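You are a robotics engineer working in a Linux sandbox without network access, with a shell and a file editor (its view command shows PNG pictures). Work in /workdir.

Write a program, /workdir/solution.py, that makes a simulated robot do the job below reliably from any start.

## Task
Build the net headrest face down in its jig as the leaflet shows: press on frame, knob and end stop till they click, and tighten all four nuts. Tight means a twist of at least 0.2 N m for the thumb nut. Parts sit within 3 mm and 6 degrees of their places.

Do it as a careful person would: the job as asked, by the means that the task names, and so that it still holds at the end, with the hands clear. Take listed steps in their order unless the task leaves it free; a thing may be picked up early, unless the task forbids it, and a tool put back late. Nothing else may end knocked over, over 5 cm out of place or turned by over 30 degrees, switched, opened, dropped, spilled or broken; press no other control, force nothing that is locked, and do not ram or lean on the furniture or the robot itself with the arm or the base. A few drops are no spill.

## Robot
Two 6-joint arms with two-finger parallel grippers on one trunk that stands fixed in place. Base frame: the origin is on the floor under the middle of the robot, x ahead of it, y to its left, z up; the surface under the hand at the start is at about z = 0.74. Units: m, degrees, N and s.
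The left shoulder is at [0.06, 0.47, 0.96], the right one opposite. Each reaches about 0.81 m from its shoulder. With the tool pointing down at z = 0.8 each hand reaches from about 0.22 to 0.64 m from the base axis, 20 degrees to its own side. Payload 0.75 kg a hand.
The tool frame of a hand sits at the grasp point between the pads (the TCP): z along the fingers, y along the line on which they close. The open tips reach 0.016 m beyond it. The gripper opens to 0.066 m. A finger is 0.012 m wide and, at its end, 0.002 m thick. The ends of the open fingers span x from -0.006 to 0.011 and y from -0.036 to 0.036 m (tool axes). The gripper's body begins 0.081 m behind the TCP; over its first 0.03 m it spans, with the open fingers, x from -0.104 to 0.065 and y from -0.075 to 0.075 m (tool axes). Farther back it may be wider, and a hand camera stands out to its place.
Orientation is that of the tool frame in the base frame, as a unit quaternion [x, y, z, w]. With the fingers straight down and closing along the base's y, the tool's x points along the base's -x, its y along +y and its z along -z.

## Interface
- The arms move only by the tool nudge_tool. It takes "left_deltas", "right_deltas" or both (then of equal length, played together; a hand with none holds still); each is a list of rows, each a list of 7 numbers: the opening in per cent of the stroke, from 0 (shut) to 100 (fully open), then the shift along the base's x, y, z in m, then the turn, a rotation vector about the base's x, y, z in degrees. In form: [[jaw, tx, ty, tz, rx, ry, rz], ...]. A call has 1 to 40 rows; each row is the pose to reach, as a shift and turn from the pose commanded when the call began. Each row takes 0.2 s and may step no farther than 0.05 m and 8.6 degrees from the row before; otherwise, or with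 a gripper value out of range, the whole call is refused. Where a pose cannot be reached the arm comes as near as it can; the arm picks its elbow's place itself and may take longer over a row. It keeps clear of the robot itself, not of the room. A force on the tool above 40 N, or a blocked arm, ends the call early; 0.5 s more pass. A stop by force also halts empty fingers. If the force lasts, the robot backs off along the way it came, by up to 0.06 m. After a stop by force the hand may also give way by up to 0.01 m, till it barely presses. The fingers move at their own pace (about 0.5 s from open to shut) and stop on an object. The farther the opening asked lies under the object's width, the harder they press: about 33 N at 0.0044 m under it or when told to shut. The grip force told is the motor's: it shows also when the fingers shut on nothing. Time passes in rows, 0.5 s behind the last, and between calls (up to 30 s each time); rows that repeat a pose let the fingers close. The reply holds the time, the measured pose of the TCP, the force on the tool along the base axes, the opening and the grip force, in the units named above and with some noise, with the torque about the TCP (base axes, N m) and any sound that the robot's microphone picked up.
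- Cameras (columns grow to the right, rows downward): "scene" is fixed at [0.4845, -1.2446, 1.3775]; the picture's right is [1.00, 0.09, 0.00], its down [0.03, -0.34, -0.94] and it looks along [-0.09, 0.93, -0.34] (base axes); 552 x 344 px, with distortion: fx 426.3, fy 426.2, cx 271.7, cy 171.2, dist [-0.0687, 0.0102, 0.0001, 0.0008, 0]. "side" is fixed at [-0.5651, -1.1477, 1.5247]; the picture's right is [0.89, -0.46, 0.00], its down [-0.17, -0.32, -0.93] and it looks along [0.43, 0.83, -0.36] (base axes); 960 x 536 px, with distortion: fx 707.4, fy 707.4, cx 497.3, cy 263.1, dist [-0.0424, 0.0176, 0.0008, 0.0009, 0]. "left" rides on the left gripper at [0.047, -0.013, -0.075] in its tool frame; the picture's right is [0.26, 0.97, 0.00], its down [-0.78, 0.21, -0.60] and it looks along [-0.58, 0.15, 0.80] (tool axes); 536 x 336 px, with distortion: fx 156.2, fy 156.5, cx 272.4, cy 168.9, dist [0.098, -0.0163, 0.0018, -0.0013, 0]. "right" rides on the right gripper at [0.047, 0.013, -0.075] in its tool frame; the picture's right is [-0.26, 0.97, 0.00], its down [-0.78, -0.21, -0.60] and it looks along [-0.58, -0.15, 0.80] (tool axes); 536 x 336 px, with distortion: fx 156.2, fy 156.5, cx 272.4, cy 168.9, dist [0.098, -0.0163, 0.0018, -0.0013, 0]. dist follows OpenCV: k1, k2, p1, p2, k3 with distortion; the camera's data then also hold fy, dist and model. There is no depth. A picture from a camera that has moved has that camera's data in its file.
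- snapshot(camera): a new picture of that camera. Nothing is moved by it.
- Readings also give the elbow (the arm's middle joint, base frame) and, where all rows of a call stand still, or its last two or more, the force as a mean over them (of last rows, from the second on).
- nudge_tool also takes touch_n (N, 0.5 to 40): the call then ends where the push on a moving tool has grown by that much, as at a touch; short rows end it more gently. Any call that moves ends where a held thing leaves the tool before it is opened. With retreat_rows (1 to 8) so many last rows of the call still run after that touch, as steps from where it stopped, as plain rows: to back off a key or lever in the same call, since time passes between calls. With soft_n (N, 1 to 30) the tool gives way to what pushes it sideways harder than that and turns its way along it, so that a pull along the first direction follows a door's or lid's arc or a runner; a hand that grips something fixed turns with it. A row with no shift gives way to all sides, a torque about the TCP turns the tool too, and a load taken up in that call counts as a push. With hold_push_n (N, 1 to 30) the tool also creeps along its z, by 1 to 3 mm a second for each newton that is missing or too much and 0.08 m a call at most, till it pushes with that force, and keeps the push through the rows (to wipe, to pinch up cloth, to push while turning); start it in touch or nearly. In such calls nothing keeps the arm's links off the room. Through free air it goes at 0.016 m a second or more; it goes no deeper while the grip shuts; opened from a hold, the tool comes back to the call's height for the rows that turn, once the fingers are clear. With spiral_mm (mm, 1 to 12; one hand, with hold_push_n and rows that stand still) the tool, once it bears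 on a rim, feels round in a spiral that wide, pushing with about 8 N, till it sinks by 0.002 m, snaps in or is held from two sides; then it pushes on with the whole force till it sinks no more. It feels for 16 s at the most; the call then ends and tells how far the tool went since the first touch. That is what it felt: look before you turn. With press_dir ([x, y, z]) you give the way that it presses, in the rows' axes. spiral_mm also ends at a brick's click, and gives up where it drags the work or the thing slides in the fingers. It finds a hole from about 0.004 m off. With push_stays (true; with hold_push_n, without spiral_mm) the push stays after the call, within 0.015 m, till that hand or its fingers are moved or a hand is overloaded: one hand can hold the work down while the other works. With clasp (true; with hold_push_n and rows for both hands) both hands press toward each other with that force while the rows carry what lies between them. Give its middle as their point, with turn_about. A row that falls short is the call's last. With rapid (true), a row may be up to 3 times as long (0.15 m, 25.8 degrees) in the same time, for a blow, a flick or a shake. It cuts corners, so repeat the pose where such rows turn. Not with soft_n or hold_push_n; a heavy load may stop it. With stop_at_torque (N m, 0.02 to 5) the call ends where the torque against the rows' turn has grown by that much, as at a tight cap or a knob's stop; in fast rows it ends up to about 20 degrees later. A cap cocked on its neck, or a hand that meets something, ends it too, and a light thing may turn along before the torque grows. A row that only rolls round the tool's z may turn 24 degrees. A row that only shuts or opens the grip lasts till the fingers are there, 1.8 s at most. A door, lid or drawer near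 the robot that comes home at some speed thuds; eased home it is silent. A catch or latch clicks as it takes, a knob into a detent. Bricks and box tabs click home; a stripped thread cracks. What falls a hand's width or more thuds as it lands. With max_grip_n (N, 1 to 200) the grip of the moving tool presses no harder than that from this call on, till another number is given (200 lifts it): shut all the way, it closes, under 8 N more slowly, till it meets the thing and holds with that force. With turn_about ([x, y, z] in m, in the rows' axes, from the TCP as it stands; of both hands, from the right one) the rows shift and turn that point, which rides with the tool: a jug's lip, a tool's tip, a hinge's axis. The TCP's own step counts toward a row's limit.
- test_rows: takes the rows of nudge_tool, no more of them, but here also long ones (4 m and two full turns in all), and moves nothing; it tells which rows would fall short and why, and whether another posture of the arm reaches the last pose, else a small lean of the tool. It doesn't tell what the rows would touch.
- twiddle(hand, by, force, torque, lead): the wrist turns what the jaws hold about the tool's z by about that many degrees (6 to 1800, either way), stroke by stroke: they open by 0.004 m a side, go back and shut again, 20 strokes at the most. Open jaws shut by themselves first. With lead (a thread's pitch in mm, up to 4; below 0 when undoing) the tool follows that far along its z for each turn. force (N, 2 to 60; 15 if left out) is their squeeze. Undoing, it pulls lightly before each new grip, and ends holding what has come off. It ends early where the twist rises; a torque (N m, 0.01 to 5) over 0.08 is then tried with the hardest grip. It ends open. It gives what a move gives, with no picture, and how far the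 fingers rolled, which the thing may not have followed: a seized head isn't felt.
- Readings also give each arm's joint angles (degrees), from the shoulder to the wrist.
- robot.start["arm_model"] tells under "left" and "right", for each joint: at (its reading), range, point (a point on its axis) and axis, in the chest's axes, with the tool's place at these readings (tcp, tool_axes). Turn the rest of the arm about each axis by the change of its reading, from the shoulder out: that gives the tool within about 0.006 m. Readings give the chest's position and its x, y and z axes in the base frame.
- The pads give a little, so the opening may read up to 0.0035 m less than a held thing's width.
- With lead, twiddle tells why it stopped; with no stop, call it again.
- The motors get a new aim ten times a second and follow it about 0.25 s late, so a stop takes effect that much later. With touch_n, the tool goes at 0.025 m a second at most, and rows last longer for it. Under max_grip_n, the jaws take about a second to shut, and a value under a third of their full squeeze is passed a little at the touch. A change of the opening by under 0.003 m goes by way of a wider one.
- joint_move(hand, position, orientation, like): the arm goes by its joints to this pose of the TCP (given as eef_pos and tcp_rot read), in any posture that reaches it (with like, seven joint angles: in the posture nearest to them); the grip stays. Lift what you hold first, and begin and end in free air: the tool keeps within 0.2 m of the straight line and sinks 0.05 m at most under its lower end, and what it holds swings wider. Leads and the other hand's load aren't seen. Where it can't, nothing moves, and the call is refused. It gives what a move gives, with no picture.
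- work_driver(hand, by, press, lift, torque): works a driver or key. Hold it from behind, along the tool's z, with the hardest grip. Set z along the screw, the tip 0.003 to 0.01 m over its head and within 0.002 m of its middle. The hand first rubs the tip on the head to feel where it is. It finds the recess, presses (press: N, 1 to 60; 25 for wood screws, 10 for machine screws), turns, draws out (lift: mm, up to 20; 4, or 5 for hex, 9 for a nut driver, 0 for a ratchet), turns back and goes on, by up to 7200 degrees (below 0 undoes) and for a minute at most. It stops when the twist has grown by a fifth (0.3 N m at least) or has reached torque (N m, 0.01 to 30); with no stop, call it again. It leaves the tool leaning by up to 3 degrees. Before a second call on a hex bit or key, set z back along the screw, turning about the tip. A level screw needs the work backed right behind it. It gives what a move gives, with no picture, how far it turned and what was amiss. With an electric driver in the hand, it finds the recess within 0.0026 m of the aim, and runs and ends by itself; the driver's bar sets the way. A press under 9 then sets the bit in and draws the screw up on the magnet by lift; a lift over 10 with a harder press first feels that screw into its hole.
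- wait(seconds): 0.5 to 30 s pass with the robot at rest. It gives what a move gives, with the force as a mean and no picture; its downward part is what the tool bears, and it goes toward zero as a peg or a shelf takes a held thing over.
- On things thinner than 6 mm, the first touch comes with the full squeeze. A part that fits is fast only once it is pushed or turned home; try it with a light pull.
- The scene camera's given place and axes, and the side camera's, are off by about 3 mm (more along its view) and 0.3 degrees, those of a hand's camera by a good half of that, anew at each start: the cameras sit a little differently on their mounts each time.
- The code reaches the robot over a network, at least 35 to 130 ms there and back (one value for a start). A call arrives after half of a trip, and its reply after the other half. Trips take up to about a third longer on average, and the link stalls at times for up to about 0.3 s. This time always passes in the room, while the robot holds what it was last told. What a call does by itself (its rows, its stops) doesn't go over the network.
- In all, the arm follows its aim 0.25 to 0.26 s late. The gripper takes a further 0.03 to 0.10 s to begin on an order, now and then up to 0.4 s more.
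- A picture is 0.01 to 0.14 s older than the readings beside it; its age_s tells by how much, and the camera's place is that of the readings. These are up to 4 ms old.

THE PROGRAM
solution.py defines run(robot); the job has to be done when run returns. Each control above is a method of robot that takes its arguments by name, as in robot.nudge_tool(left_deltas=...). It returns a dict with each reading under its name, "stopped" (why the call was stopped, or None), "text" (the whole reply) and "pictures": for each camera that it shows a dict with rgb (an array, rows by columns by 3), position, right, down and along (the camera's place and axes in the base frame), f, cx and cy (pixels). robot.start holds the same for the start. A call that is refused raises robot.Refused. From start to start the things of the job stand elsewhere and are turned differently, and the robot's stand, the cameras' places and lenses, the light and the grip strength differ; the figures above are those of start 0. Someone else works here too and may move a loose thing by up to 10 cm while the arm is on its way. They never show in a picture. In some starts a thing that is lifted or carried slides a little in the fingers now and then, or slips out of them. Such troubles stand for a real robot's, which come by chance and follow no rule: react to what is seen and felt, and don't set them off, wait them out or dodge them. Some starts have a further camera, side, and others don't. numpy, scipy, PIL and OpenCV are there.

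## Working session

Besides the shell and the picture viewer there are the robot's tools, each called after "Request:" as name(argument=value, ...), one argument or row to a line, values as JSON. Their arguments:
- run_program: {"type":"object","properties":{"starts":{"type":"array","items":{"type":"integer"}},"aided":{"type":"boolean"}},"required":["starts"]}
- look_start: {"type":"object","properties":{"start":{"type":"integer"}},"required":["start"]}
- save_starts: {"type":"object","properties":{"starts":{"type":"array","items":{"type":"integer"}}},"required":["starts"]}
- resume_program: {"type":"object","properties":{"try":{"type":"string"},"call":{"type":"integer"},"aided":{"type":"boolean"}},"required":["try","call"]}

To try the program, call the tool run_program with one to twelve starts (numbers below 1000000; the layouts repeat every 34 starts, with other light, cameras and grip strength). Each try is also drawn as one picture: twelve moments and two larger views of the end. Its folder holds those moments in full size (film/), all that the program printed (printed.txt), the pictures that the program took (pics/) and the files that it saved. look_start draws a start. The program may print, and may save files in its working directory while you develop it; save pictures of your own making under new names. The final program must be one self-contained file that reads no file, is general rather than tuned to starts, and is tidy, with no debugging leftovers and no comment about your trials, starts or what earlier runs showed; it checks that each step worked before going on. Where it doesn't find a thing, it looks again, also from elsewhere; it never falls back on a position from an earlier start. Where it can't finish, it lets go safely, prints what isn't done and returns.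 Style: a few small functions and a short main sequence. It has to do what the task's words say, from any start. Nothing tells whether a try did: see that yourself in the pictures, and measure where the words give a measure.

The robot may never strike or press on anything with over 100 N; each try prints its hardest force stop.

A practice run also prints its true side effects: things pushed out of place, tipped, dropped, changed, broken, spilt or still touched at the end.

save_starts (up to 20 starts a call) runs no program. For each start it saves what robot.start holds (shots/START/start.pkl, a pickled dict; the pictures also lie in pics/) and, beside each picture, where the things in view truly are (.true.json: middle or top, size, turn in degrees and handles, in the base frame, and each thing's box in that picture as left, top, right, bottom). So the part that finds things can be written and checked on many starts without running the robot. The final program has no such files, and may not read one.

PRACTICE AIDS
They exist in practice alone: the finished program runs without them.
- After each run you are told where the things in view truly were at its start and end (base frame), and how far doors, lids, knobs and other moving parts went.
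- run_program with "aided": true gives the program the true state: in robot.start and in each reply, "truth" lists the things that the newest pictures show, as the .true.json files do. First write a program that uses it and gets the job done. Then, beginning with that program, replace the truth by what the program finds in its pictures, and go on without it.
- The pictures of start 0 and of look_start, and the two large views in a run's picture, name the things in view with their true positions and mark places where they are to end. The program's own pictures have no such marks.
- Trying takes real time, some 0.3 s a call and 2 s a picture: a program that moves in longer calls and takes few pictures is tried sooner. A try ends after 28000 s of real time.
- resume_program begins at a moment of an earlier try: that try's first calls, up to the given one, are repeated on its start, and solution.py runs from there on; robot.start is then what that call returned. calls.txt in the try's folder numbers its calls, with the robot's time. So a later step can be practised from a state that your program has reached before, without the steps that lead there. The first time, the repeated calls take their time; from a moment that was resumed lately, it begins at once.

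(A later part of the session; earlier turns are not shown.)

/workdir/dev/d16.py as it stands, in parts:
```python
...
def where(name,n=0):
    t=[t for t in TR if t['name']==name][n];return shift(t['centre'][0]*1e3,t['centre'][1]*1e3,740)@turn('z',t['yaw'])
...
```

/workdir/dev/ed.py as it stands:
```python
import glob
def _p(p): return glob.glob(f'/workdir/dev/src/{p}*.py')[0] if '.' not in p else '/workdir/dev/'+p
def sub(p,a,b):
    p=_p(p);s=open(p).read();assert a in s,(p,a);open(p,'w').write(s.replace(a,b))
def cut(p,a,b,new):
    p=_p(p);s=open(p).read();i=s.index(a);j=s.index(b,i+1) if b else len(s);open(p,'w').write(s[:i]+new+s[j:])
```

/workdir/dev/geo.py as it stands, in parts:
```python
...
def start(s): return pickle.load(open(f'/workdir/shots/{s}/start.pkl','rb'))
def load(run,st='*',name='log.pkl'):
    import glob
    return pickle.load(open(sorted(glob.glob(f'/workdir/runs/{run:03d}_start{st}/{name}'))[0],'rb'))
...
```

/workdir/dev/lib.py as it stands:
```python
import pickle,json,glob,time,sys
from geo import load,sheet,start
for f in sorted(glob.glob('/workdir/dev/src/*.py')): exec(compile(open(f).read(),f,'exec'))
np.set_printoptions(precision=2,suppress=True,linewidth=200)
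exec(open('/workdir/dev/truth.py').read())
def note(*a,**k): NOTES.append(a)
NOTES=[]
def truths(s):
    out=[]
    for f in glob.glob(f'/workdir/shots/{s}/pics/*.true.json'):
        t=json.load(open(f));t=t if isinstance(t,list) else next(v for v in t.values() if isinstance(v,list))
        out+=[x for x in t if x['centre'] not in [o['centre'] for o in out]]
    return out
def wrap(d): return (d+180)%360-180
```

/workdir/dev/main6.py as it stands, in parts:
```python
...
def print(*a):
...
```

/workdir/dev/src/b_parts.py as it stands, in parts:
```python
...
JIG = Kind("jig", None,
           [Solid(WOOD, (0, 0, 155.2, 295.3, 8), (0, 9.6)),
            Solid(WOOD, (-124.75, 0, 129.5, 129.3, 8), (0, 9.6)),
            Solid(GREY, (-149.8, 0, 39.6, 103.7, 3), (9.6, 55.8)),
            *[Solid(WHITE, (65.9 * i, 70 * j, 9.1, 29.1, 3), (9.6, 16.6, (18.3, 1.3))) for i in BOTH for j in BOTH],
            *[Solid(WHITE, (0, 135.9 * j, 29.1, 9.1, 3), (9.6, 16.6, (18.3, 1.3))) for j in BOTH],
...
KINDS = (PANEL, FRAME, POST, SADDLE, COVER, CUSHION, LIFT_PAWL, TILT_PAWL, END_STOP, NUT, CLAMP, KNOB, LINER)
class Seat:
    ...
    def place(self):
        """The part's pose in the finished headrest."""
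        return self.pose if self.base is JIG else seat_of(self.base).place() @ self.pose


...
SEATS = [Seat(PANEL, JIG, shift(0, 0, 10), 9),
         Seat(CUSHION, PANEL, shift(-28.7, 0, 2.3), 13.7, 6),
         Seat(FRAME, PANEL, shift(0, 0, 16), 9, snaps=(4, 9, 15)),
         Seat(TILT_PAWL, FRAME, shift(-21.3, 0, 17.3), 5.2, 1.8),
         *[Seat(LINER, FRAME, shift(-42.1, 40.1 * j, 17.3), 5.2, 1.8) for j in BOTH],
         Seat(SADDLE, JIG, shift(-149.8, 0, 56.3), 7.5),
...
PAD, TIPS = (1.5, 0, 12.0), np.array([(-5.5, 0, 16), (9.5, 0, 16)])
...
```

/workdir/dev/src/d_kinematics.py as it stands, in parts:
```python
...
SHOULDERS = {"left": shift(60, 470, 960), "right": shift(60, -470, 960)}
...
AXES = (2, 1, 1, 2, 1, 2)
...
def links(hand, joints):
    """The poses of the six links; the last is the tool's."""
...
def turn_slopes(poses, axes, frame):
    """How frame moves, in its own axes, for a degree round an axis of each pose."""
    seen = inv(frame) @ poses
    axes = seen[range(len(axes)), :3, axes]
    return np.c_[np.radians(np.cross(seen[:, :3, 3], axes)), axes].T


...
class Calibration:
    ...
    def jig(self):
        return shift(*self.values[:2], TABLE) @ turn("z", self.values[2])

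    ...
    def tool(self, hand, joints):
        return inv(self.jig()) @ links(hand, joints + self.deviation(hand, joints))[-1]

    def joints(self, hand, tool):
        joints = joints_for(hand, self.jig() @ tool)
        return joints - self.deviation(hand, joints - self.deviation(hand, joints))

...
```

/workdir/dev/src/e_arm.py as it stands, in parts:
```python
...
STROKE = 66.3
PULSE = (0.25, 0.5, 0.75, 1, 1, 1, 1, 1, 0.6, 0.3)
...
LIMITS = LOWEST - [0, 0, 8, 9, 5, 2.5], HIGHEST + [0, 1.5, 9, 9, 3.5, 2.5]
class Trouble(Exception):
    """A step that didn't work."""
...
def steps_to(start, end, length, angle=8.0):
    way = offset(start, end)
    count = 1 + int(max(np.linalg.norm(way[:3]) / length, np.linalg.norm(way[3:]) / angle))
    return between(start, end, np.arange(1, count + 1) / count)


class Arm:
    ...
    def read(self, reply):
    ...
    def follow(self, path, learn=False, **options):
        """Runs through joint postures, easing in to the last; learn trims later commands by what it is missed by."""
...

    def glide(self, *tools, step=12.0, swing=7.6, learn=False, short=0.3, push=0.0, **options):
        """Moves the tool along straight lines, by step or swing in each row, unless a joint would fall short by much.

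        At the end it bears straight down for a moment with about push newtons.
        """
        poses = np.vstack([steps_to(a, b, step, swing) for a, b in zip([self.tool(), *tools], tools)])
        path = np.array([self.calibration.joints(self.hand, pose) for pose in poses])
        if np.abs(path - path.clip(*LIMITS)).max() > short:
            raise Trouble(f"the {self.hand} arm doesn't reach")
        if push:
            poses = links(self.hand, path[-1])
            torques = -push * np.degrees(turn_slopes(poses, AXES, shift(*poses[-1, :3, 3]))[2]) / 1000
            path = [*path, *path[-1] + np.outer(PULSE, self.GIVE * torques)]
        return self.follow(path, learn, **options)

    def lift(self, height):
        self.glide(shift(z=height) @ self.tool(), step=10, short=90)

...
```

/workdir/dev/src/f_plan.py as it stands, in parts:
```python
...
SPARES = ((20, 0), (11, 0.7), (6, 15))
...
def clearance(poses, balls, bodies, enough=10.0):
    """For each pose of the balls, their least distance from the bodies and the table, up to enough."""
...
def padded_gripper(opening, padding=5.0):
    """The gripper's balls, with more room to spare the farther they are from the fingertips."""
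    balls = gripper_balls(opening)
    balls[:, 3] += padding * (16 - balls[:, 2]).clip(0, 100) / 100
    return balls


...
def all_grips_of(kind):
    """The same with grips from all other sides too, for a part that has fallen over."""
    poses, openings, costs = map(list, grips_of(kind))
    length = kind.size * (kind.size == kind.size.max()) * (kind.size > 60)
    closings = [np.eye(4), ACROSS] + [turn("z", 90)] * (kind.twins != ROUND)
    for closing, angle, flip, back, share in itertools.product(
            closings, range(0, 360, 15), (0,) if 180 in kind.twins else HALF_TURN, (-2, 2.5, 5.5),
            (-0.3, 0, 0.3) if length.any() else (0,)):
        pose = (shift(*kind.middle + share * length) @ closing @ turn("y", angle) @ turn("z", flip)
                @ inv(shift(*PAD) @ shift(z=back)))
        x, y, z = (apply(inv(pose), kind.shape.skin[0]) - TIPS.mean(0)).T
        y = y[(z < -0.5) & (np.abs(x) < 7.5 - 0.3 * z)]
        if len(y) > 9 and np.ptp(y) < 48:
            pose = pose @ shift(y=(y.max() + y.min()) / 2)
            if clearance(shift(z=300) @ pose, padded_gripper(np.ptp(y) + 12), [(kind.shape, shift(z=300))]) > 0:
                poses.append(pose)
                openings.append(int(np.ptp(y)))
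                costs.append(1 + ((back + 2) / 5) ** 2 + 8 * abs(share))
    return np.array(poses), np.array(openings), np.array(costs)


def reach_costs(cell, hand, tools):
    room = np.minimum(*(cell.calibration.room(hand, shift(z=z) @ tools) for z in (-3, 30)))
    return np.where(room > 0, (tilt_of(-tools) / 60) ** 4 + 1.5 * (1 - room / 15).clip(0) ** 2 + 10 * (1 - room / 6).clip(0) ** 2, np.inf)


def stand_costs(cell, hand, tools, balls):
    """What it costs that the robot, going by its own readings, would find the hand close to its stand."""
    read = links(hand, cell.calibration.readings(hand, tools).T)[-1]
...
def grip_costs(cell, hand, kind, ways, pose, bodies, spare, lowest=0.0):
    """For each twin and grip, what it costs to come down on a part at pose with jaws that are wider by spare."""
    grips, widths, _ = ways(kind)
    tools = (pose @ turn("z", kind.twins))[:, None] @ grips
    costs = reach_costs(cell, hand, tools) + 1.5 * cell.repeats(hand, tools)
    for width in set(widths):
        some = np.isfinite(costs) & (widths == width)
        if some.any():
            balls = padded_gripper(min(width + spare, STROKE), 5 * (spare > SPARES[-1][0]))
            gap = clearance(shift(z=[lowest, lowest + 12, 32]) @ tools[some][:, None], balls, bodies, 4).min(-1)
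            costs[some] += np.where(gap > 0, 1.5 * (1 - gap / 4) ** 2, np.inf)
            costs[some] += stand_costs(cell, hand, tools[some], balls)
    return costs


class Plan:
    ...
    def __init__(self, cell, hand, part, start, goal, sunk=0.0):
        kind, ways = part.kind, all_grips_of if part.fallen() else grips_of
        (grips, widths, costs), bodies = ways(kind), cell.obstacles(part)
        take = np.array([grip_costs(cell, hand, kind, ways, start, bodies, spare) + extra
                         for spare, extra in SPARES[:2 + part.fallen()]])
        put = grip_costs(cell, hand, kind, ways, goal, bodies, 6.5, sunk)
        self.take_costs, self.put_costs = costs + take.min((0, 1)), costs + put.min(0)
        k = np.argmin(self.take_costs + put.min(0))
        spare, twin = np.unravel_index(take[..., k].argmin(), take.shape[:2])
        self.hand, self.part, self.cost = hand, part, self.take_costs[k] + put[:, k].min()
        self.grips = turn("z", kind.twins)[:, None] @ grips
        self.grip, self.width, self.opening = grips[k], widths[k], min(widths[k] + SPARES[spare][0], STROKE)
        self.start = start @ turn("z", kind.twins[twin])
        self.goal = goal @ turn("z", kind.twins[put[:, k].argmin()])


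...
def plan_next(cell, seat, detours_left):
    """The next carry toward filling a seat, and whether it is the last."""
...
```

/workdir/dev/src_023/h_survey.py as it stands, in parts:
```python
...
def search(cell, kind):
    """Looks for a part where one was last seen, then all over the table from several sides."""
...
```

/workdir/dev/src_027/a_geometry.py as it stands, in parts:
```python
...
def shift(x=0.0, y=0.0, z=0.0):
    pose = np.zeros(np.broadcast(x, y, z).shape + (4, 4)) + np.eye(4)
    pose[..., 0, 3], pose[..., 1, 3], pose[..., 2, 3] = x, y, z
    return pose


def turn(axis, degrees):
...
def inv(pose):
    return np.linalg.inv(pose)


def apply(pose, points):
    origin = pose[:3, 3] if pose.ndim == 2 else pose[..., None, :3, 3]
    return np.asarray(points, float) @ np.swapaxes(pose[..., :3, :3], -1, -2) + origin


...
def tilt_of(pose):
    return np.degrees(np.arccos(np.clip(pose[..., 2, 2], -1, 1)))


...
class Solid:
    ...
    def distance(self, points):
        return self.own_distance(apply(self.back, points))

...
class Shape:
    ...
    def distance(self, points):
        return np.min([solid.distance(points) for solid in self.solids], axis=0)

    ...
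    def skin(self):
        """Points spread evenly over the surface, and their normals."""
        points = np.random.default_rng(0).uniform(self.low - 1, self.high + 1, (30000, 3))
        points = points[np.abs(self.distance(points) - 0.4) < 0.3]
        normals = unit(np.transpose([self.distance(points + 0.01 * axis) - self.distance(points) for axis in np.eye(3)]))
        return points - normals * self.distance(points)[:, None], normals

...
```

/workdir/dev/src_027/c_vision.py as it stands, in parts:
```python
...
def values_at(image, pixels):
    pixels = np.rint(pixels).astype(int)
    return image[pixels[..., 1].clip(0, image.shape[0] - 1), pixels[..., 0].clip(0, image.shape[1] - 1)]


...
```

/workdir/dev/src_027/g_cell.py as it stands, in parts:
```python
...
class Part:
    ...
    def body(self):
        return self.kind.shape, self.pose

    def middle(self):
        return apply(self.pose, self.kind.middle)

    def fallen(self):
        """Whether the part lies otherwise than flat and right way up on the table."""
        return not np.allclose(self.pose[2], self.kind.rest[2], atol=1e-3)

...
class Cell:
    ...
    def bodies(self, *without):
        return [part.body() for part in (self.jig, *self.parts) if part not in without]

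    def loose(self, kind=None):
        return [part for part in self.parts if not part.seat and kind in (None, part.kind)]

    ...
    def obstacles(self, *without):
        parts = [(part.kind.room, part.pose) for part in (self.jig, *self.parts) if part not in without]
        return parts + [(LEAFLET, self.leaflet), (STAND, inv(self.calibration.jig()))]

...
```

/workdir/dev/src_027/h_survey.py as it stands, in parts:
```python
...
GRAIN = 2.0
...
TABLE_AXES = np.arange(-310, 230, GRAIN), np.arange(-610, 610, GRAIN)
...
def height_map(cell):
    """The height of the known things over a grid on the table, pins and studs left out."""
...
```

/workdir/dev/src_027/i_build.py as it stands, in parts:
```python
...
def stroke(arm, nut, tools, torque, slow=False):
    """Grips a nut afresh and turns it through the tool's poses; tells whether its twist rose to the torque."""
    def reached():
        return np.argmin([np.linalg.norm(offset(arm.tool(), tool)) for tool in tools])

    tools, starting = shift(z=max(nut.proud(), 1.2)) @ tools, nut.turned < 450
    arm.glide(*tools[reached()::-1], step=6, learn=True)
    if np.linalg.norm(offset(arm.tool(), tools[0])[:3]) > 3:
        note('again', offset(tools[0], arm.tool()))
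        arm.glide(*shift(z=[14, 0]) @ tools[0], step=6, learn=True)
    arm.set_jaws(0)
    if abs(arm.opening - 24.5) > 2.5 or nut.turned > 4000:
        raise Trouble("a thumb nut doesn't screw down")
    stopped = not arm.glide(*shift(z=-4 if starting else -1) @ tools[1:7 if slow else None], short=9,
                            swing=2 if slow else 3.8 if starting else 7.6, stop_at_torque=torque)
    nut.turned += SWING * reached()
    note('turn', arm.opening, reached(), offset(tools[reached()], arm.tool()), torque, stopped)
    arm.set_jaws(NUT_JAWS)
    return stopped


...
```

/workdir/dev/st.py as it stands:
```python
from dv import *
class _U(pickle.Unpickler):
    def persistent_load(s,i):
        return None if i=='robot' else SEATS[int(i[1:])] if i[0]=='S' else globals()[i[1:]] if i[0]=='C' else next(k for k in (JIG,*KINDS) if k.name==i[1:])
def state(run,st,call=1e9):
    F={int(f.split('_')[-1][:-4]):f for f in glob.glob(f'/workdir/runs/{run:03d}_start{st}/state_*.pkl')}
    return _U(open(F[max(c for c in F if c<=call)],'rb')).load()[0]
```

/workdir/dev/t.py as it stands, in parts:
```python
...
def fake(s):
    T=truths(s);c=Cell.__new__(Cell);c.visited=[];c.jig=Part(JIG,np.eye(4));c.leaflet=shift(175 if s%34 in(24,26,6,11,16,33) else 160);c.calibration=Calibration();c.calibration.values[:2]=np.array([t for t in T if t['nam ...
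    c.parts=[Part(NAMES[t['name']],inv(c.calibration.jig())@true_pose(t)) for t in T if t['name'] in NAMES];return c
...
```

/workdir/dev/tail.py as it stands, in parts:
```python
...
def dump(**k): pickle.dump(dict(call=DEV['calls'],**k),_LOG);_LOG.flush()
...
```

```bash
cd /workdir/dev; cat > e.py <<'E'
from ed import *
cut('e_arm','    def glide(','    def lift(','''    def bearing(self, joints):
        """How much farther the joints have to be asked to turn for the tool to bear straight down with a newton."""
        poses = links(self.hand, joints)
        return -self.GIVE * np.degrees(turn_slopes(poses, AXES, shift(*poses[-1, :3, 3]))[2]) / 1000

    def glide(self, *tools, step=12.0, swing=7.6, learn=False, short=0.3, bear=0.0, push=0.0, **options):
        """Moves the tool along straight lines, by step or swing in each row, unless a joint would fall short by much.

        It bears down with about bear newtons on the way, and with push newtons for a moment at the end.
        """
        poses = np.vstack([steps_to(a, b, step, swing) for a, b in zip([self.tool(), *tools], tools)])
        path = np.array([self.calibration.joints(self.hand, pose) for pose in poses])
        if np.abs(path - path.clip(*LIMITS)).max() > short:
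            raise Trouble(f"the {self.hand} arm doesn't reach")
        path = [joints + bear * self.bearing(joints) for joints in path]
        if push:
            path += [path[-1] + share * push * self.bearing(path[-1]) for share in PULSE]
        return self.follow(path, learn, **options)

''')
sub('i_build','''    stopped = not arm.glide(*shift(z=-4 if starting else -1) @ tools[1:7 if slow else None], short=9,
''','''    stopped = not arm.glide(*shift(z=-1) @ tools[1:7 if slow else None], short=9, bear=4.5 * starting,
''')
E
python e.py; cat src/c_vision.py; W=150 ./f.sh 27 41 219 232;  W=150 ./f.sh 27 71 280 293
```

```text
# ---------------------------------------------------------------- pictures

TABLE_POINTS = level_grid(np.arange(-280, 121, 20), np.arange(-560, 561, 20)).reshape(-1, 3)


def values_at(image, pixels):
    pixels = np.rint(pixels).astype(int)
    return image[pixels[..., 1].clip(0, image.shape[0] - 1), pixels[..., 0].clip(0, image.shape[1] - 1)]


class View:
    """A hand camera's picture, the camera's pose and the pixels that the fingers leave free."""

    def __init__(self, picture, pose):
        self.rgb = np.asarray(picture["rgb"], np.float32)
        self.focal = np.array([picture["f"], picture.get("fy", picture["f"])])
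        self.centre = np.array([picture["cx"], picture["cy"]])
        self.lens = np.array(picture.get("dist", np.zeros(5)), float)
        self.pose, self.table_colour = pose, np.float32([130, 150, 170])
        self.free = np.zeros(self.rgb.shape[:2], np.uint8)
        self.free[4:-3, 3:-3] = 1

    def project(self, points):
        seen = apply(inv(self.pose), points)
        depth = np.maximum(seen[..., 2], 1e-3)
        x, y = seen[..., 0] / depth, seen[..., 1] / depth
        r2 = np.minimum(x * x + y * y, 5.0)
        k1, k2, p1, p2 = self.lens[:4]
        gain = 1 + k1 * r2 + k2 * r2 * r2 + 2 * (p1 * y + p2 * x).clip(-0.02, 0.02)
        return np.stack([x * gain + p2 * r2, y * gain + p1 * r2], -1).clip(-9, 9) * self.focal + self.centre

    def colours(self, pixels):
        return cv2.remap(self.rgb, pixels.astype(np.float32), None, cv2.INTER_LINEAR,
                         borderMode=cv2.BORDER_REPLICATE)

    def balance(self, bodies):
        """Notes the colour of the bare table, against which all other colours are judged."""
        points = TABLE_POINTS[self.sees(TABLE_POINTS, bodies)]
        points = points[np.argsort(np.linalg.norm(points - self.pose[:3, 3], axis=1))[:400]]
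        if len(points):
            self.table_colour = np.median(values_at(self.rgb, self.project(points)), axis=0) + 1e-3

    def shows(self, pixels):
        return values_at(self.free, pixels) > 0

    def sees(self, points, bodies):
        """Which of the points are in the picture and not behind one of the bodies."""
        seen = self.shows(self.project(points))
        for shape, pose in bodies:
            seen[seen] = ~shape.hides(apply(inv(pose), points[seen]), apply(inv(pose), self.pose[:3, 3]))
        return seen

    def region(self, points, margin=5):
        """The pixels within the convex hull of some points."""
        polygon = cv2.convexHull(np.rint(self.project(points)).astype(np.int32))
        return cv2.polylines(cv2.fillConvexPoly(np.zeros_like(self.free), polygon, 1), [polygon], True, 1, margin) > 0

    def silhouette(self, shape, pose, margin):
        """The pixels that a body covers, its holes included."""
        return np.any([self.region(apply(pose, piece[:, :3]), margin) for piece in shape.pieces if len(piece)], axis=0)

    def outline(self, shape, pose, others=()):
        """The samples of a body's edges that should show in this picture."""
        eye, edges = self.pose[:3, 3], shape.edges.copy()
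        rays = unit(apply(inv(pose), eye) - edges[:, :3])
        first, second = (rays * edges[:, 6:9]).sum(1), (rays * edges[:, 9:12]).sum(1)
        lighter = (edges[:, 6:9] - edges[:, 9:12]) @ pose[2, :3]
        crease = (first > 0.15) & (second > 0.15) & (np.abs(lighter) > 0.55)
        edges[crease & (lighter > 0), 6:9] *= -1
        edges[crease & (lighter < 0), 9:12] *= -1
        edges[crease, 13] = LIGHT
        edges[first < 0, 6:12] = np.roll(edges[first < 0, 6:12], 3, axis=1)
        rows = moved_edges(pose, edges[((first * second < 0) | crease) & (shape.edges[:, 13] != UNSEEN)])
        return rows[self.sees(rows[:, :3], [(shape, pose), *others])]


class Edges:
    """What a picture shows across each sample of an expected outline."""

    def __init__(self, view, rows, reach):
        self.view, self.points, self.reach = view, rows[:, :3], reach
        self.pixels = view.project(self.points)
        along = view.project(self.points + 0.1 * rows[:, 3:6]) - self.pixels
        outward = view.project(self.points + 0.1 * (rows[:, 6:9] + rows[:, 9:12])) - self.pixels
        self.weight = np.minimum(np.linalg.norm(along, axis=1) * 10 * rows[:, 12] / 3, 1)
        along = unit(along)
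        self.normal = along @ [[0, -1], [1, 0]]
        self.normal *= np.sign((self.normal * outward).sum(1, keepdims=True))
        steps = np.arange(-reach - 2, reach + 3)
        line = self.pixels[:, None] + steps[:, None] * self.normal[:, None]
        colour = sum(view.colours(line + k * along[:, None]) for k in (-1, 0, 1)) / 3
        change = colour[:, 2:] - colour[:, :-2]
        slope = np.linalg.norm(change, axis=2)
        before, here, after = slope[:, :-2], slope[:, 1:-1], slope[:, 2:]
        peak = (here > before) & (here >= after) & view.shows(line[:, 2:-2])
        self.offset = steps[2:-2] + peak * 0.5 * (after - before) / (np.abs(2 * here - before - after) + 1e-6)
        relative = (change / (colour[:, 2:] + colour[:, :-2] + 30))[:, 1:-1]
        tint = TINTS[rows[:, 13].astype(int), (rows[:, 8] > 0.5).astype(int)]
        contrast = np.where(tint.any(1, keepdims=True), -(relative * tint[:, None]).sum(2),
                            np.abs(relative).max(2)).clip(0)
        self.strength = peak * contrast ** 2 / (cv2.dilate(peak * contrast, np.ones((1, 7))) ** 2 + 0.03 ** 2)
        self.inside = colour[:, reach]

    def jacobian(self, pivot):
        local = apply(inv(pivot), self.points)
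        moved = np.stack([apply(pivot @ from_twist(0.02 * step), local) for step in np.eye(6)])
        return ((self.view.project(moved) - self.pixels) * self.normal).sum(2).T / 0.02

    def match(self, expected, blur):
        """For each sample, how well an edge lies near the expected offset, and where."""
        votes = self.strength * np.exp(-0.5 * ((self.offset - expected[:, None]) / blur) ** 2)
        total = votes.sum(1)
        return total, (votes * self.offset).sum(1) / (total + 1e-9)

    def rate(self, jacobian, twists):
        """How much of the outline would lie on edges after each twist."""
        response = cv2.GaussianBlur(self.strength, (11, 1), 1 + self.reach / 12) * (2.5 + self.reach / 5)
        response = np.pad(np.minimum(response, 1), ((0, 0), (1, 1)))
        some = slice(None, None, 1 + len(response) // 300)
        index = (jacobian[some] @ twists.T + self.reach + 1.5).clip(0, 2 * self.reach + 2).astype(int)
        return self.weight[some] @ np.take_along_axis(response[some], index, 1) / self.weight[some].sum()


GUESSES = np.random.default_rng(0).normal(size=(1500, 6)) * np.linspace(0, 1.1, 1500)[:, None] ** 0.5


def fit(views, body, pivot, doubt, others=(), reach=8):
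    """Moves a body, by about doubt round pivot, till its outlines lie on the pictures' edges.

    Returns the move, the share of the outlines that was found, and the information gained at pivot.
    """
    doubt = np.diag(np.square(doubt)) if np.ndim(doubt) == 1 else doubt
    prior, twist, move = inv(doubt), np.zeros(6), np.eye(4)
    for stage, blurs in enumerate(((1 + reach / 6,) * 3 + (1.5, 1.5), (1.5, 1.2, 1, 0.8), (0.8, 0.7, 0.7))):
        outlines = [(view, view.outline(body[0], move @ body[1], others)) for view in views]
        seen = [Edges(view, rows, (reach, min(reach, 5), 3)[stage]) for view, rows in outlines if len(rows) > 5]
        if not seen:
            return np.eye(4), 0.0, np.zeros((6, 6))
        jacobians, step = [edges.jacobian(move @ pivot) for edges in seen], np.zeros(6)
        if not stage:
            twists = GUESSES @ np.linalg.cholesky(doubt).T
            rates = np.mean([edges.rate(jacobian, twists) for edges, jacobian in zip(seen, jacobians)], axis=0)
            step = twists[np.argmax(rates - 0.004 * (GUESSES ** 2).sum(1))]
        jacobian, lengths = np.vstack(jacobians), np.hstack([edges.weight for edges in seen])
        for blur in blurs:
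            found, offset = np.hstack([edges.match(each @ step, blur) for edges, each in zip(seen, jacobians)])
            weight = lengths * found / (found + 0.2) / blur ** 2
            weight /= 1 + weight.sum() / 300
            information = jacobian.T @ (jacobian * weight[:, None])
            step = np.linalg.solve(information + prior, jacobian.T @ (weight * offset) - prior @ twist)
        twist = to_twist(from_twist(twist) @ from_twist(step))
        move = pivot @ from_twist(twist) @ inv(pivot)
    return move, np.average(np.minimum(found, 1), weights=lengths + 1e-9), information


219 524s held [0.1 -0.0 0.3 0.0 -0.4 -0.0] 0.48 [0.1 -0.0 0.3 -0.0 -0.4 -0.0] 0.48
219 524s down [1.2 2.1 0.8 0.3 0.4 -0.1] 0.00 1
221 528s truth [0.0 0.0 55.0] -1.00 0 [26.0 84.0]
221 528s == step 3 tilt pawl cpu 71
221 528s plan tilt pawl right 10.49 [8.9 2.4 23.4] [-0.0 -14.0 -140.0] [-21.3 0.0 43.3]
223 535s seen [-0.8 -0.5 -0.0 -0.0 -0.0 -0.5] 0.94
225 537s seen [-0.1 0.4 -0.2 -0.0 -0.0 0.8] 0.85
227 539s seen [0.3 -0.0 -0.2 -0.0 -0.0 0.1] 0.84
228 541s at grip [0.5 -0.2 1.2 -0.2 -0.2 -0.2]
229 542s width 0.00 25.22 [1.9 -0.7 3.0 -0.2 -0.3 -0.2]
229 542s TROUBLE the fingers missed the tilt pawl
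229 542s truth [-135.0 -525.0 7.0] -2.00 0 [0.0 14.0]
229 542s == step 3 tilt pawl cpu 72
282 637s plan liner right 21.77 [9.9 1.9 20.9] [-0.0 -14.0 -132.0] [-42.1 40.1 43.3]
285 648s seen [0.1 0.6 -0.0 -0.0 -0.0 -1.0] 0.79
287 650s seen [0.2 0.3 -0.1 -0.0 -0.1 0.5] 0.76
289 652s seen [-0.2 -0.1 -0.0 -0.1 -0.0 0.4] 0.72
290 654s at grip [0.1 -0.4 -0.3 -0.2 -0.1 -0.1]
291 655s width 0.00 17.10 [2.8 0.9 3.6 -0.2 -0.7 -0.1]
291 655s TROUBLE the fingers missed the liner
291 655s truth [-41.0 -39.0 51.0] -1.00 0 [43.0 59.0]
291 655s truth [-37.0 -312.0 8.0] 158.00 0 [0.0 16.0]
291 655s == step 5 liner cpu 92
```

```bash
cd /workdir/dev; cat > rg.py <<'E'
import glob,re,sys
for f in sorted(glob.glob('/workdir/runs/%s_start*/notes.txt'%sys.argv[1])):
    T=open(f).read().split(' plan ')[1:]
    for t in T:
        h=t.split('\n')[0];B=re.findall(r'\[(.*?)\]',h);e=[float(x) for x in B[1].split()]
        if 1<abs(e[1])<15:
            w=re.search(r'width (\S+) (\S+) \[(.*?)\]',t);H=re.findall(r'held \[(.*?)\] (\S+)',t)
            print(f.split('/')[3],h.split('[')[0],e[1:],w and (w[1],w[2],w[3].split()[2]),'roll',H and (H[-1][0].split()[3],H[-1][1]),'in',t.count(' in ['),re.findall(r'TROUBLE (.*)',t)[:1])
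E
python rg.py "02[4-7]" | cut -c1-190
```

```text
024_start37 cushion right 20.10  [-8.0, 140.0] ('27.60', '29.19', '1.0') roll ('0.3', '0.81') in 1 []
024_start37 clamp left 9.37  [-8.0, -140.0] ('25.30', '26.86', '1.4') roll ('0.2', '0.75') in 0 []
024_start37 frame right 19.31  [-8.0, 140.0] ('54.30', '54.55', '0.1') roll ('-0.1', '0.43') in 2 []
024_start37 tilt pawl right 10.57  [-14.0, -140.0] ('23.60', '25.22', '0.1') roll ('0.5', '0.60') in 1 []
024_start37 liner right 6.29  [8.0, -148.0] ('23.40', '25.17', '1.4') roll ('0.1', '0.93') in 1 []
024_start37 liner left 14.13  [-14.0, -140.0] ('24.30', '25.73', '0.6') roll ('-0.2', '0.79') in 1 []
024_start37 post right 5.89  [8.0, 164.0] ('44.30', '45.24', '0.6') roll ('0.3', '0.76') in 1 []
024_start37 clamp left 10.70  [-14.0, -140.0] ('26.20', '27.40', '0.6') roll ('-0.0', '0.80') in 1 []
024_start39 net panel left 4.25  [-8.0, -172.0] ('15.30', '16.68', '-2.9') roll ('-0.5', '0.52') in 0 []
024_start44 cushion right 9.25  [-8.0, 156.0] ('27.90', '29.19', '-0.7') roll ('0.1', '0.66') in 0 ['practice drop of cushion']
024_start44 frame left 6.03  [-8.0, -156.0] ('54.30', '54.55', '1.4') roll ('-0.1', '0.58') in 0 ['practice drop of frame']Traceback (most recent call last):
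  File "/workdir/dev/rg.py", line 5, in <module>
    h=t.split('\n')[0];B=re.findall(r'\[(.*?)\]',h);e=[float(x) for x in B[1].split()]
                                                                         ~^^^
IndexError: list index out of range
```

```bash
cd /workdir/dev; sed -i "s/;e=\[float(x) for x in B\[1\].split()\]/;e=[float(x) for x in B[1].split()] if len(B)>2 else [0,0,0]/" rg.py; python rg.py "02[5-7]" | cut -c1-190 | tr -d "'(),"
```

```text
025_start48 post right 6.72  [8.0 164.0] 44.40 45.24 -0.3 roll 0.3 0.70 in 1 []
025_start51 frame left 5.94  [-8.0 -148.0] 54.30 54.55 -0.5 roll 0.9 0.49 in 1 []
025_start54 post right 6.47  [8.0 164.0] 44.10 45.24 0.0 roll 0.3 0.63 in 1 []
026_start55 frame left 5.95  [-8.0 -156.0] 54.20 54.55 0.8 roll 0.2 0.53 in 8 []
026_start55 tilt pawl left 15.53  [14.0 -132.0] 22.90 25.22 -2.7 roll -0.1 0.34 in 0 []
026_start55 tilt pawl left 17.70  [-14.0 124.0] 22.90 25.22 0.2 roll 0.1 0.80 in 0 []
026_start64 frame left 6.02  [-8.0 -156.0] 54.70 54.55 0.1 roll 0.6 0.54 in 1 []
026_start65 net panel right 8.16  [-8.0 -164.0] 15.50 16.68 1.5 roll 1.6 0.58 in 1 []
026_start70 net panel left 17.85  [8.0 -148.0] 15.50 15.92 0.4 roll -0.3 0.66 in 1 []
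026_start70 cushion right 19.52  [-8.0 140.0] 27.60 29.19 0.5 roll 0.3 0.60 in 1 []
026_start70 frame right 16.30  [8.0 -140.0] 54.20 54.55 0.3 roll 1.1 0.23 in 0 [the frame has slid too far in the fingers]
026_start70 frame right 16.43  [8.0 -140.0] 54.60 54.55 -3.4 roll -1.4 0.25 in 2 ["the frame doesnt go into its place"]
026_start70 frame right 16.43  [8.0 -140.0] 54.20 54.55 0.9 roll 0.1 0.57 in 0 [the frame has slid too far in the fingers]
026_start70 frame right 16.37  [8.0 -140.0] 54.20 54.55 0.2 roll 0.1 0.55 in 1 [the frame has slid too far in the fingers]
026_start70 frame right 16.47  [8.0 -140.0] 54.20 54.55 0.7 roll -0.0 0.56 in 0 [the frame has slid too far in the fingers]
026_start70 frame right 17.62  [8.0 -140.0] 54.20 54.55 -1.2 roll -0.2 0.50 in 2 []
026_start70 tilt pawl right 15.09  [14.0 140.0] 0.00 25.22 6.6 roll [] in 0 [the fingers missed the tilt pawl]
026_start70 tilt pawl right 10.76  [-14.0 -140.0] 23.60 25.22 0.4 roll 0.1 0.83 in 1 []
026_start70 liner left 17.19  [-14.0 -140.0] 23.60 25.73 0.8 roll 0.1 0.77 in 2 []
026_start70 post right 5.90  [8.0 164.0] 44.30 45.24 -0.1 roll -0.8 0.73 in 1 []
026_start70 clamp left 10.59  [-14.0 -140.0] 26.00 27.40 0.4 roll -0.4 0.75 in 1 []
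027_start41 cushion right 15.54  [-8.0 140.0] 27.70 29.19 -0.4 roll 2.8 0.83 in 1 []
027_start41 frame right 20.10  [8.0 -140.0] 54.00 54.55 1.7 roll 0.0 0.48 in 1 []
027_start41 tilt pawl right 10.49  [-14.0 -140.0] 0.00 25.22 3.0 roll [] in 0 [the fingers missed the tilt pawl]
027_start41 tilt pawl right 11.49  [-14.0 -140.0] 23.20 25.22 -0.4 roll 0.4 0.76 in 1 []
027_start41 liner right 6.09  [8.0 -148.0] 23.60 25.17 1.3 roll 0.2 0.95 in 8 []
027_start41 liner left 11.12  [-14.0 -140.0] 23.60 25.73 0.7 roll 0.4 0.87 in 1 []
027_start41 post right 5.74  [8.0 164.0] 44.10 45.24 1.7 roll -0.4 0.68 in 1 []
027_start41 clamp right 5.51  [8.0 -156.0] 25.80 27.00 2.0 roll 0.1 0.68 in 1 []
027_start41 clamp left 7.76  [-8.0 -140.0] 25.80 27.00 1.5 roll 1.1 0.76 in 1 []
027_start64 frame left 5.77  [-8.0 -156.0] 54.40 54.55 0.3 roll 0.4 0.51 in 1 []
027_start64 post right 6.39  [8.0 164.0] 44.30 45.24 0.4 roll -0.2 0.61 in 1 []
027_start66 cushion right 12.31  [-8.0 140.0] 27.70 29.19 -0.1 roll 0.5 0.78 in 2 []
027_start66 frame left 6.86  [-8.0 -156.0] 54.50 54.55 0.5 roll -0.5 0.53 in 1 []
027_start71 cushion right 20.70  [-8.0 140.0] 27.60 29.19 0.2 roll 0.9 0.64 in 1 []
027_start71 clamp left 9.39  [-8.0 -140.0] 25.20 26.86 1.3 roll -0.0 0.69 in 0 []
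027_start71 frame right 25.82  [-8.0 132.0] 54.20 54.55 1.0 roll -0.5 0.39 in 1 []
027_start71 tilt pawl right 10.60  [-14.0 -140.0] 23.50 25.22 1.1 roll 0.1 0.69 in 2 []
027_start71 liner right 7.35  [8.0 -148.0] 23.50 25.17 2.0 roll -0.2 0.92 in 1 []
027_start71 liner right 21.77  [-14.0 -132.0] 0.00 17.10 3.6 roll [] in 0 [the fingers missed the liner]
027_start71 liner right 22.88  [-14.0 -132.0] 15.10 17.10 1.1 roll -1.2 0.68 in 2 []
027_start71 post right 5.96  [8.0 164.0] 44.40 45.24 -1.7 roll -0.3 0.57 in 1 []
027_start71 clamp left 10.02  [-14.0 -148.0] 25.90 27.40 0.7 roll -1.3 0.68 in 2 []
```

```bash
cd /workdir/dev; grep -E "TROUBLE|fallen" ../runs/026_start65/notes.txt | cut -c1-150 | tail -6; cat > e.py <<'E'
from st import *
c=state(26,65);c.visited=[]
print(c.calibration.values[:2])
for p in c.loose():
    if p.fallen():
        print(p.kind.name,p.middle(),p.pose[:3,2].round(2))
        for h in SHOULDERS:
            grips,w,_=all_grips_of(p.kind);tools=(p.pose@turn('z',p.kind.twins))[:,None]@grips
            r=reach_costs(c,h,tools);ok=np.isfinite(r);W=np.broadcast_to(w,r.shape)
            G=np.array([[clearance(t[None],padded_gripper(x+6,0),[b])[0] for b in c.obstacles(p)] for t,x in zip(tools[ok],W[ok])])
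            i=np.argsort(-G.min(1))[:4];N=[next((k.name for k in (JIG,*KINDS) if k.room is b[0]),'-') for b in c.obstacles(p)]
            print(h,ok.sum(),[(G[k].min().round(1),N[G[k].argmin()],W[ok][k],tools[ok][k][:3,2].round(1),tools[ok][k][:3,1].round(1)) for k in i])
E
python e.py | sed 's/np.float64//g;s/array//g'
```

```text
540 1030s TROUBLE the thumb nut doesn't sit right
549 1066s fallen thumb nut 19:1.13-0.00 166:1.23+0.04 [13.4 71.1 18.9]
557 1108s fallen thumb nut 4:1.25-0.00 163:1.11-0.01 [13.6 71.4 17.2]
557 1108s found fallen thumb nut 1.25 [13.7 71.4 17.2] 3.99
603 1212s TROUBLE no hand gets a grip on the thumb nut
603 1212s TROUBLE no hand gets a grip on the thumb nut
[ 578.45 -176.93]
thumb nut [13.66 71.41 17.19] [0.07 0.01 1.  ]Traceback (most recent call last):
  File "/workdir/dev/e.py", line 11, in <module>
    i=np.argsort(-G.min(1))[:4];N=[next((k.name for k in (JIG,*KINDS) if k.room is b[0]),'-') for b in c.obstacles(p)]
                  ~~~~~^^^
    return umr_minimum(a, axis, None, out, keepdims, initial, where)
numpy.exceptions.AxisError: axis 1 is out of bounds for array of dimension 1
```

```bash
cd /workdir/dev; sed -i 's/^            G=np/            if not ok.any(): continue\n            G=np/' e.py; python e.py | sed 's/np.float64//g;s/array//g'
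```

```text
[ 578.45 -176.93]
thumb nut [13.66 71.41 17.19] [0.07 0.01 1.  ]
right 156 [((-2.0), 'clamp', (26.0), ([ 0.3, -0. , -0.9]), ([-0.,  1., -0.])), ((-2.4), 'cover', (26.0), ([ 0.3, -0. , -0.9]), ([ 0., -1.,  0.])), ((-6.3), 'saddle', (25.0), ([ 0.4, -0. , -0.9]), ([ 0., -1.,  0.])), ((-6.3), 'saddle', (25.0), ([ 0.4, -0. , -0.9]), ([ 0., -1.,  0.]))]
```

```bash
cd /workdir/runs; for d in 02[3-7]_start*; do echo -n "${d/_start/:} $(grep -c 'TROUBLE.*held up' $d/notes.txt)/$(grep -c ' width ' $d/notes.txt)  "; done; echo; grep -h "TROUBLE" 02[5-7]*/notes.txt | cut -d' ' -f4- | sort | uniq -c | sort -rn | head -30
```

```text
023:35 0/5  023:36 1/2  023:42 1/13  023:52 0/2  023:58 2/15  023:60 0/20  023:61 0/2  023:63 0/23  024:37 2/25  024:39 2/39  024:44 1/45  024:45 1/22  024:49 0/0  024:50 0/0  025:40 0/2  025:43 0/25  025:46 0/15  025:47 1/3  025:48 0/21  025:51 0/22  025:53 3/22  025:54 0/21  026:55 0/40  026:56 1/28  026:57 1/21  026:59 0/19  026:62 0/0  026:64 8/4  026:65 0/20  026:70 0/34  027:41 0/26  027:64 1/24  027:66 0/24  027:67 1/12  027:71 0/26  027:73 0/19  
     10 a thumb nut doesn't screw down
      8 the left arm was held up (None)
      6 the liner doesn't go into its place
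      4 the frame has slid too far in the fingers
      4 no hand gets a grip on the thumb nut
      3 the thumb nut doesn't sit right
      3 the clamp doesn't go into its place
      2 the thumb nut doesn't go into its place
      2 the fingers missed the tilt pawl
      2 the clamp doesn't sit right
      2 no hand gets a grip on the liner
      1 the tilt pawl has slid too far in the fingers
      1 the tilt pawl doesn't sit right
      1 the thumb nut isn't where it was
      1 the right arm was held up (stopped in row 7 (right hand): the held thing left the tool; the comm
      1 the right arm was held up (stopped in row 23 (right hand): the held thing left the tool; the com
      1 the right arm was held up (stopped in row 16 (right hand): the held thing left the tool; the com
      1 the left arm was held up (stopped in row 8 (left hand): the held thing left the tool; the comman
      1 the left arm was held up (stopped in row 8 (left hand): the force on the tool passed its limit a
      1 the left arm was held up (stopped in row 7 (left hand): the held thing left the tool; the comman
      1 the left arm was held up (stopped in row 11 (left hand): the held thing left the tool; the comma
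      1 the left arm was held up (stopped in row 1 (left hand): the held thing left the tool; the comman
      1 the knob doesn't go into its place
      1 the frame isn't where it was
      1 the frame doesn't go into its place
      1 the fingers missed the net panel
      1 the fingers missed the liner
      1 the end stop isn't to be seen
      1 the clamp isn't to be seen
      1 Not done: tighten thumb nut, tighten thumb nut, fit knob, fit end stop
```

```bash
cd /workdir/dev; cat > gr.py <<'E'
from t import *
import pickle,os
def cases():
    rng=np.random.default_rng(0);C=[]
    for i in (3,5,7,10,11,13,15,16,17):
        c=fake(0);c.parts=[]
        for s in SEATS[:i]: p=Part(s.kind,s.place());p.seat=s;c.parts.append(p)
        H=height_map(c);k=SEATS[i].kind;n=0
        while n<22:
            xy=SEATS[i].place()[:2,3]+rng.normal(size=2)*[45,70];R=[k.rest]*2+[r for rs in k.rests for r in rs];j=rng.integers(len(R))
            P=shift(*xy)@turn('z',rng.uniform(0,360))@R[j];pts=apply(P,k.shape.skin[0][:300])
            b=values_at(H.T,(pts[:,:2]-[a[0] for a in TABLE_AXES])/GRAIN)
            if (b>b.max()-2.5).mean()<.6: continue
            P=shift(z=b.max()+.3)@P
            if min(s.distance(apply(inv(q)@P,k.shape.skin[0][:300])).min() for s,q in c.bodies())<-1.5: continue
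            C.append((i,int(rng.integers(34)),P));n+=1
    return C
if not os.path.exists('gr.pkl'): pickle.dump(cases(),open('gr.pkl','wb'))
def make(i,s,P):
    c=fake(s);c.parts=[]
    for q in SEATS[:i]: p=Part(q.kind,q.place());p.seat=q;c.parts.append(p)
    p=Part(SEATS[i].kind,P);c.parts.append(p);return c,p
if __name__=='__main__':
  C=pickle.load(open('gr.pkl','rb'));bad=0
  for n,(i,s,P) in enumerate(C):
    c,p=make(i,s,P)
    cost=min(grip_costs(c,h,p.kind,all_grips_of,P,c.obstacles(p),SPARES[-1][0]).min() for h in SHOULDERS)
    if np.isinf(cost): bad+=1;print(n,p.kind.name,c.calibration.values[:2].round(),p.middle().round(),round(tilt_of(P)))
  print(bad,len(C))
E
time python gr.py
```

```text
5 tilt pawl [580. -79.] [19.  7. 24.] 90
6 tilt pawl [580.  21.] [-42.  15.  47.] 180
16 tilt pawl [480.  71.] [ 7. 41. 19.] 0
17 tilt pawl [580.  21.] [ 55. -20.  47.] 0
27 liner [580.  71.] [ 7. 20. 20.] 90
38 liner [480.  71.] [96. 35.  8.] 180
60 lift pawl [530.  21.] [-85.  44.  16.] 180
72 clamp [530.  21.] [ 14. -14.  19.] 0
74 clamp [580.  21.] [11. 28. 35.] 90
86 clamp [480.  71.] [-87.  54.  24.] 90
96 cover [480.  21.] [-282.  -37.    6.] 0
116 thumb nut [580.  21.] [-83.  39.  18.] 0
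118 thumb nut [580.  21.] [-87.  56.  18.] 0
140 thumb nut [530.  21.] [-105.   39.   18.] 0
145 thumb nut [580.  21.] [-96.  36.  18.] 0
147 thumb nut [480.  71.] [-107.  -37.   18.] 0
150 thumb nut [530. -29.] [-108.  -41.   18.] 180
157 knob [530.  71.] [-75. -43.  25.] 0
158 knob [580.  21.] [ 8.  8. 26.] 0
169 knob [580.  21.] [-96.  38.  25.] 0
20 198
real	1m17.277s
user	1m23.879s
sys	0m1.098s
```

```bash
cd /workdir/dev; cat > e.py <<'E'
from gr import *
C=pickle.load(open('gr.pkl','rb'))
for n in (5,6,16,17,27,38,60,72,74,86,96,116,118,140,145,147,150,157,158,169):
    c,p=make(*C[n]);o=[]
    grips,w,_=all_grips_of(p.kind)
    for rolls,yaws in (((0,),(0,)),((-12,12),(0,)),((-12,0,12),(-20,20))):
      best=(-99,)
      G=np.vstack([grips@shift(*PAD)@turn('x',r)@turn('z',y)@inv(shift(*PAD)) for r in rolls for y in yaws]);ww=np.tile(w,len(rolls)*len(yaws))
      for h in SHOULDERS:
        tools=(p.pose@turn('z',p.kind.twins))[:,None]@G
        ok=np.isfinite(reach_costs(c,h,tools));W=np.broadcast_to(ww,ok.shape)
        for x in set(W[ok]):
            T=tools[ok&(W==x)];b=padded_gripper(x+6,0);g=clearance(shift(z=[0,12,32])@T[:,None],b,c.obstacles(p)).min(1);k=g.argmax()
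            if g[k]>best[0]:
                gg=[clearance(shift(z=[0,12,32])@T[k],b[j:j+1],c.obstacles(p)).min() for j in range(len(b))] if not o else [0]
                best=(g[k].round(1),int(x),int(b[np.argmin(gg),2]))
      o.append(best)
    print(n,p.kind.name,p.middle().round(),o[0],o[1][0],o[2][0])
E
python e.py | sed 's/np.float64//g;s/array//g'
```

```text
5 tilt pawl [19.  7. 24.] ((-1.3), 14, -19) -0.8 -1.9
6 tilt pawl [-42.  15.  47.] ((-0.3), 15, 15) 0.6 2.2
16 tilt pawl [ 7. 41. 19.] ((-0.5), 25, 3) 1.1 5.7
17 tilt pawl [ 55. -20.  47.] (-99,) 4.0 6.3
27 liner [ 7. 20. 20.] ((-7.2), 24, -19) -5.2 -0.6
38 liner [96. 35.  8.] ((-1.2), 24, -19) 1.4 4.6
60 lift pawl [-85.  44.  16.] ((-0.2), 16, -19) 2.5 3.1
72 clamp [ 14. -14.  19.] ((-5.1), 26, -10) -2.0 -2.8
74 clamp [11. 28. 35.] ((-10.9), 14, -103) -4.4 -3.0
86 clamp [-87.  54.  24.] ((-6.1), 45, 8) 1.8 6.6
96 cover [-282.  -37.    6.] ((-2.0), 44, -70) -2.6 -0.7
116 thumb nut [-83.  39.  18.] ((-3.6), 25, -29) -0.7 -0.6
118 thumb nut [-87.  56.  18.] ((-0.1), 25, -10) 2.1 3.8
140 thumb nut [-105.   39.   18.] ((-2.0), 25, -3) 1.1 1.0
145 thumb nut [-96.  36.  18.] ((-2.4), 25, -19) -1.7 -0.6
147 thumb nut [-107.  -37.   18.] ((-1.4), 25, -54) -1.9 0.8
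150 thumb nut [-108.  -41.   18.] ((-2.7), 25, 3) 0.3 1.3
157 knob [-75. -43.  25.] ((-7.4), 28, 3) -5.3 -0.1
158 knob [ 8.  8. 26.] ((-11.7), 28, -40) -6.2 -4.6
169 knob [-96.  38.  25.] ((-0.6), 27, -19) 1.8 3.3
```

```bash
cd /workdir/dev; cat > e.py <<'E'
from ed import *
sub('f_plan','''                costs.append(1 + ((back + 2) / 5) ** 2 + 8 * abs(share))
    return np.array(poses), np.array(openings), np.array(costs)
''','''                costs.append(1 + ((back + 2) / 5) ** 2 + 8 * abs(share))
    return np.array(poses), np.array(openings), np.array(costs)


@functools.cache
def skew_grips_of(kind):
    """The same with each grip leaning toward either finger too, for a part that has fallen into a narrow place."""
    poses, openings, costs = all_grips_of(kind)
    leans, skew = shift(*PAD) @ turn("x", [0, -12, 12]) @ inv(shift(*PAD)), np.array([[0], [1], [1]])
    return np.vstack(poses @ leans[:, None]), np.ravel(openings + 1.5 * skew), np.ravel(costs + 6 * skew)
''')
sub('f_plan','''            balls = padded_gripper(min(width + spare, STROKE), 5 * (spare > SPARES[-1][0]))
            gap = clearance(shift(z=[lowest, lowest + 12, 32]) @ tools[some][:, None], balls, bodies, 4).min(-1)
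            costs[some] += np.where(gap > 0, 1.5 * (1 - gap / 4) ** 2, np.inf)
''','''            balls = padded_gripper(min(width + spare, STROKE), 0 if tight else 5)
            gap = clearance(shift(z=[lowest, lowest + 12, 32]) @ tools[some][:, None], balls, bodies, 4).min(-1)
            costs[some] += np.where(gap > (-7 if tight else 0), 1.5 * (1 - gap / 4) ** 2 - 4 * gap.clip(None, 0), np.inf)
''')
sub('f_plan','''    tools = (pose @ turn("z", kind.twins))[:, None] @ grips
    costs = reach''','''    tools, tight = (pose @ turn("z", kind.twins))[:, None] @ grips, spare == SPARES[-1][0]
    costs = reach''')
sub('f_plan','''        kind, ways = part.kind, all_grips_of if part.fallen() else grips_of
''','''        kind, hemmed_in = part.kind, part.distance(*cell.jig.body()) < 45
        ways = grips_of if not part.fallen() else skew_grips_of if hemmed_in else all_grips_of
''')
E
python e.py; cat > e.py <<'E'
from gr import *
C=pickle.load(open('gr.pkl','rb'))
for n in (5,6,16,17,27,38,60,72,74,86,96,116,118,140,145,147,150,157,158,169):
    c,p=make(*C[n]);t0=time.time()
    try:
        pl,last=plan_next(c,SEATS[C[n][0]],9)
        print(n,p.kind.name,p.middle().round(),pl.hand,round(pl.cost),pl.width,pl.opening,(pl.start@pl.grip)[2,:3].round(2),round(tilt_of(pl.goal)),'%.0fs'%(time.time()-t0))
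    except Trouble as e: print(n,e)
E
python e.py | sed 's/np.float64//g;s/array//g'
```

```text
5 tilt pawl [19.  7. 24.] right 29 15.5 21.5 [-0.5   0.18 -0.85] 90 4s
6 tilt pawl [-42.  15.  47.] right 4 24.0 44.0 [ 0.71 -0.   -0.71] 90 6s
16 tilt pawl [ 7. 41. 19.] left 23 24.0 30.0 [-0.14  0.   -0.99] 0 6s
17 tilt pawl [ 55. -20.  47.] left 23 26.379818457478216 46.379818457478216 [-0.74 -0.27 -0.62] 0 2s
27 liner [ 7. 20. 20.] left 56 25.5 31.5 [ 0.26  0.2  -0.94] 90 4s
38 liner [96. 35.  8.] left 25 25.5 31.5 [-0.26 -0.2  -0.94] 180 5s
60 no hand gets a grip on the lift pawl
72 clamp [ 14. -14.  19.] left 54 26.860354594961354 32.86035459496135 [ 0.52 -0.14 -0.84] 0 9s
74 clamp [11. 28. 35.] left 54 27.5 33.5 [-0.71  0.15 -0.69] 90 7s
86 clamp [-87.  54.  24.] left 23 15.5 21.5 [-0.   -0.21 -0.98] 90 31s
96 cover [-282.  -37.    6.] left 58 44.0 50.0 [-0.14  0.   -0.99] 0 16s
116 thumb nut [-83.  39.  18.] left 37 26.5 32.5 [-0.71 -0.15 -0.69] 0 22s
118 thumb nut [-87.  56.  18.] left 20 25.0 31.0 [-0.5   0.   -0.87] 0 23s
140 thumb nut [-105.   39.   18.] left 27 26.5 32.5 [-0.71  0.15 -0.69] 0 43s
145 thumb nut [-96.  36.  18.] left 39 26.5 32.5 [-0.71  0.15 -0.69] 0 26s
147 thumb nut [-107.  -37.   18.] right 27 25.0 31.0 [-0.71  0.   -0.71] 0 49s
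150 thumb nut [-108.  -41.   18.] right 34 25.0 31.0 [-0.87  0.   -0.5 ] 90 31s
157 knob [-75. -43.  25.] right 53 29.5 35.5 [-0.41  0.19 -0.89] 0 36s
158 knob [ 8.  8. 26.] left 66 29.5 35.5 [ 0.41  0.19 -0.89] 0 11s
169 knob [-96.  38.  25.] left 23 29.5 35.5 [-0.28  0.2  -0.94] 0 30s
```

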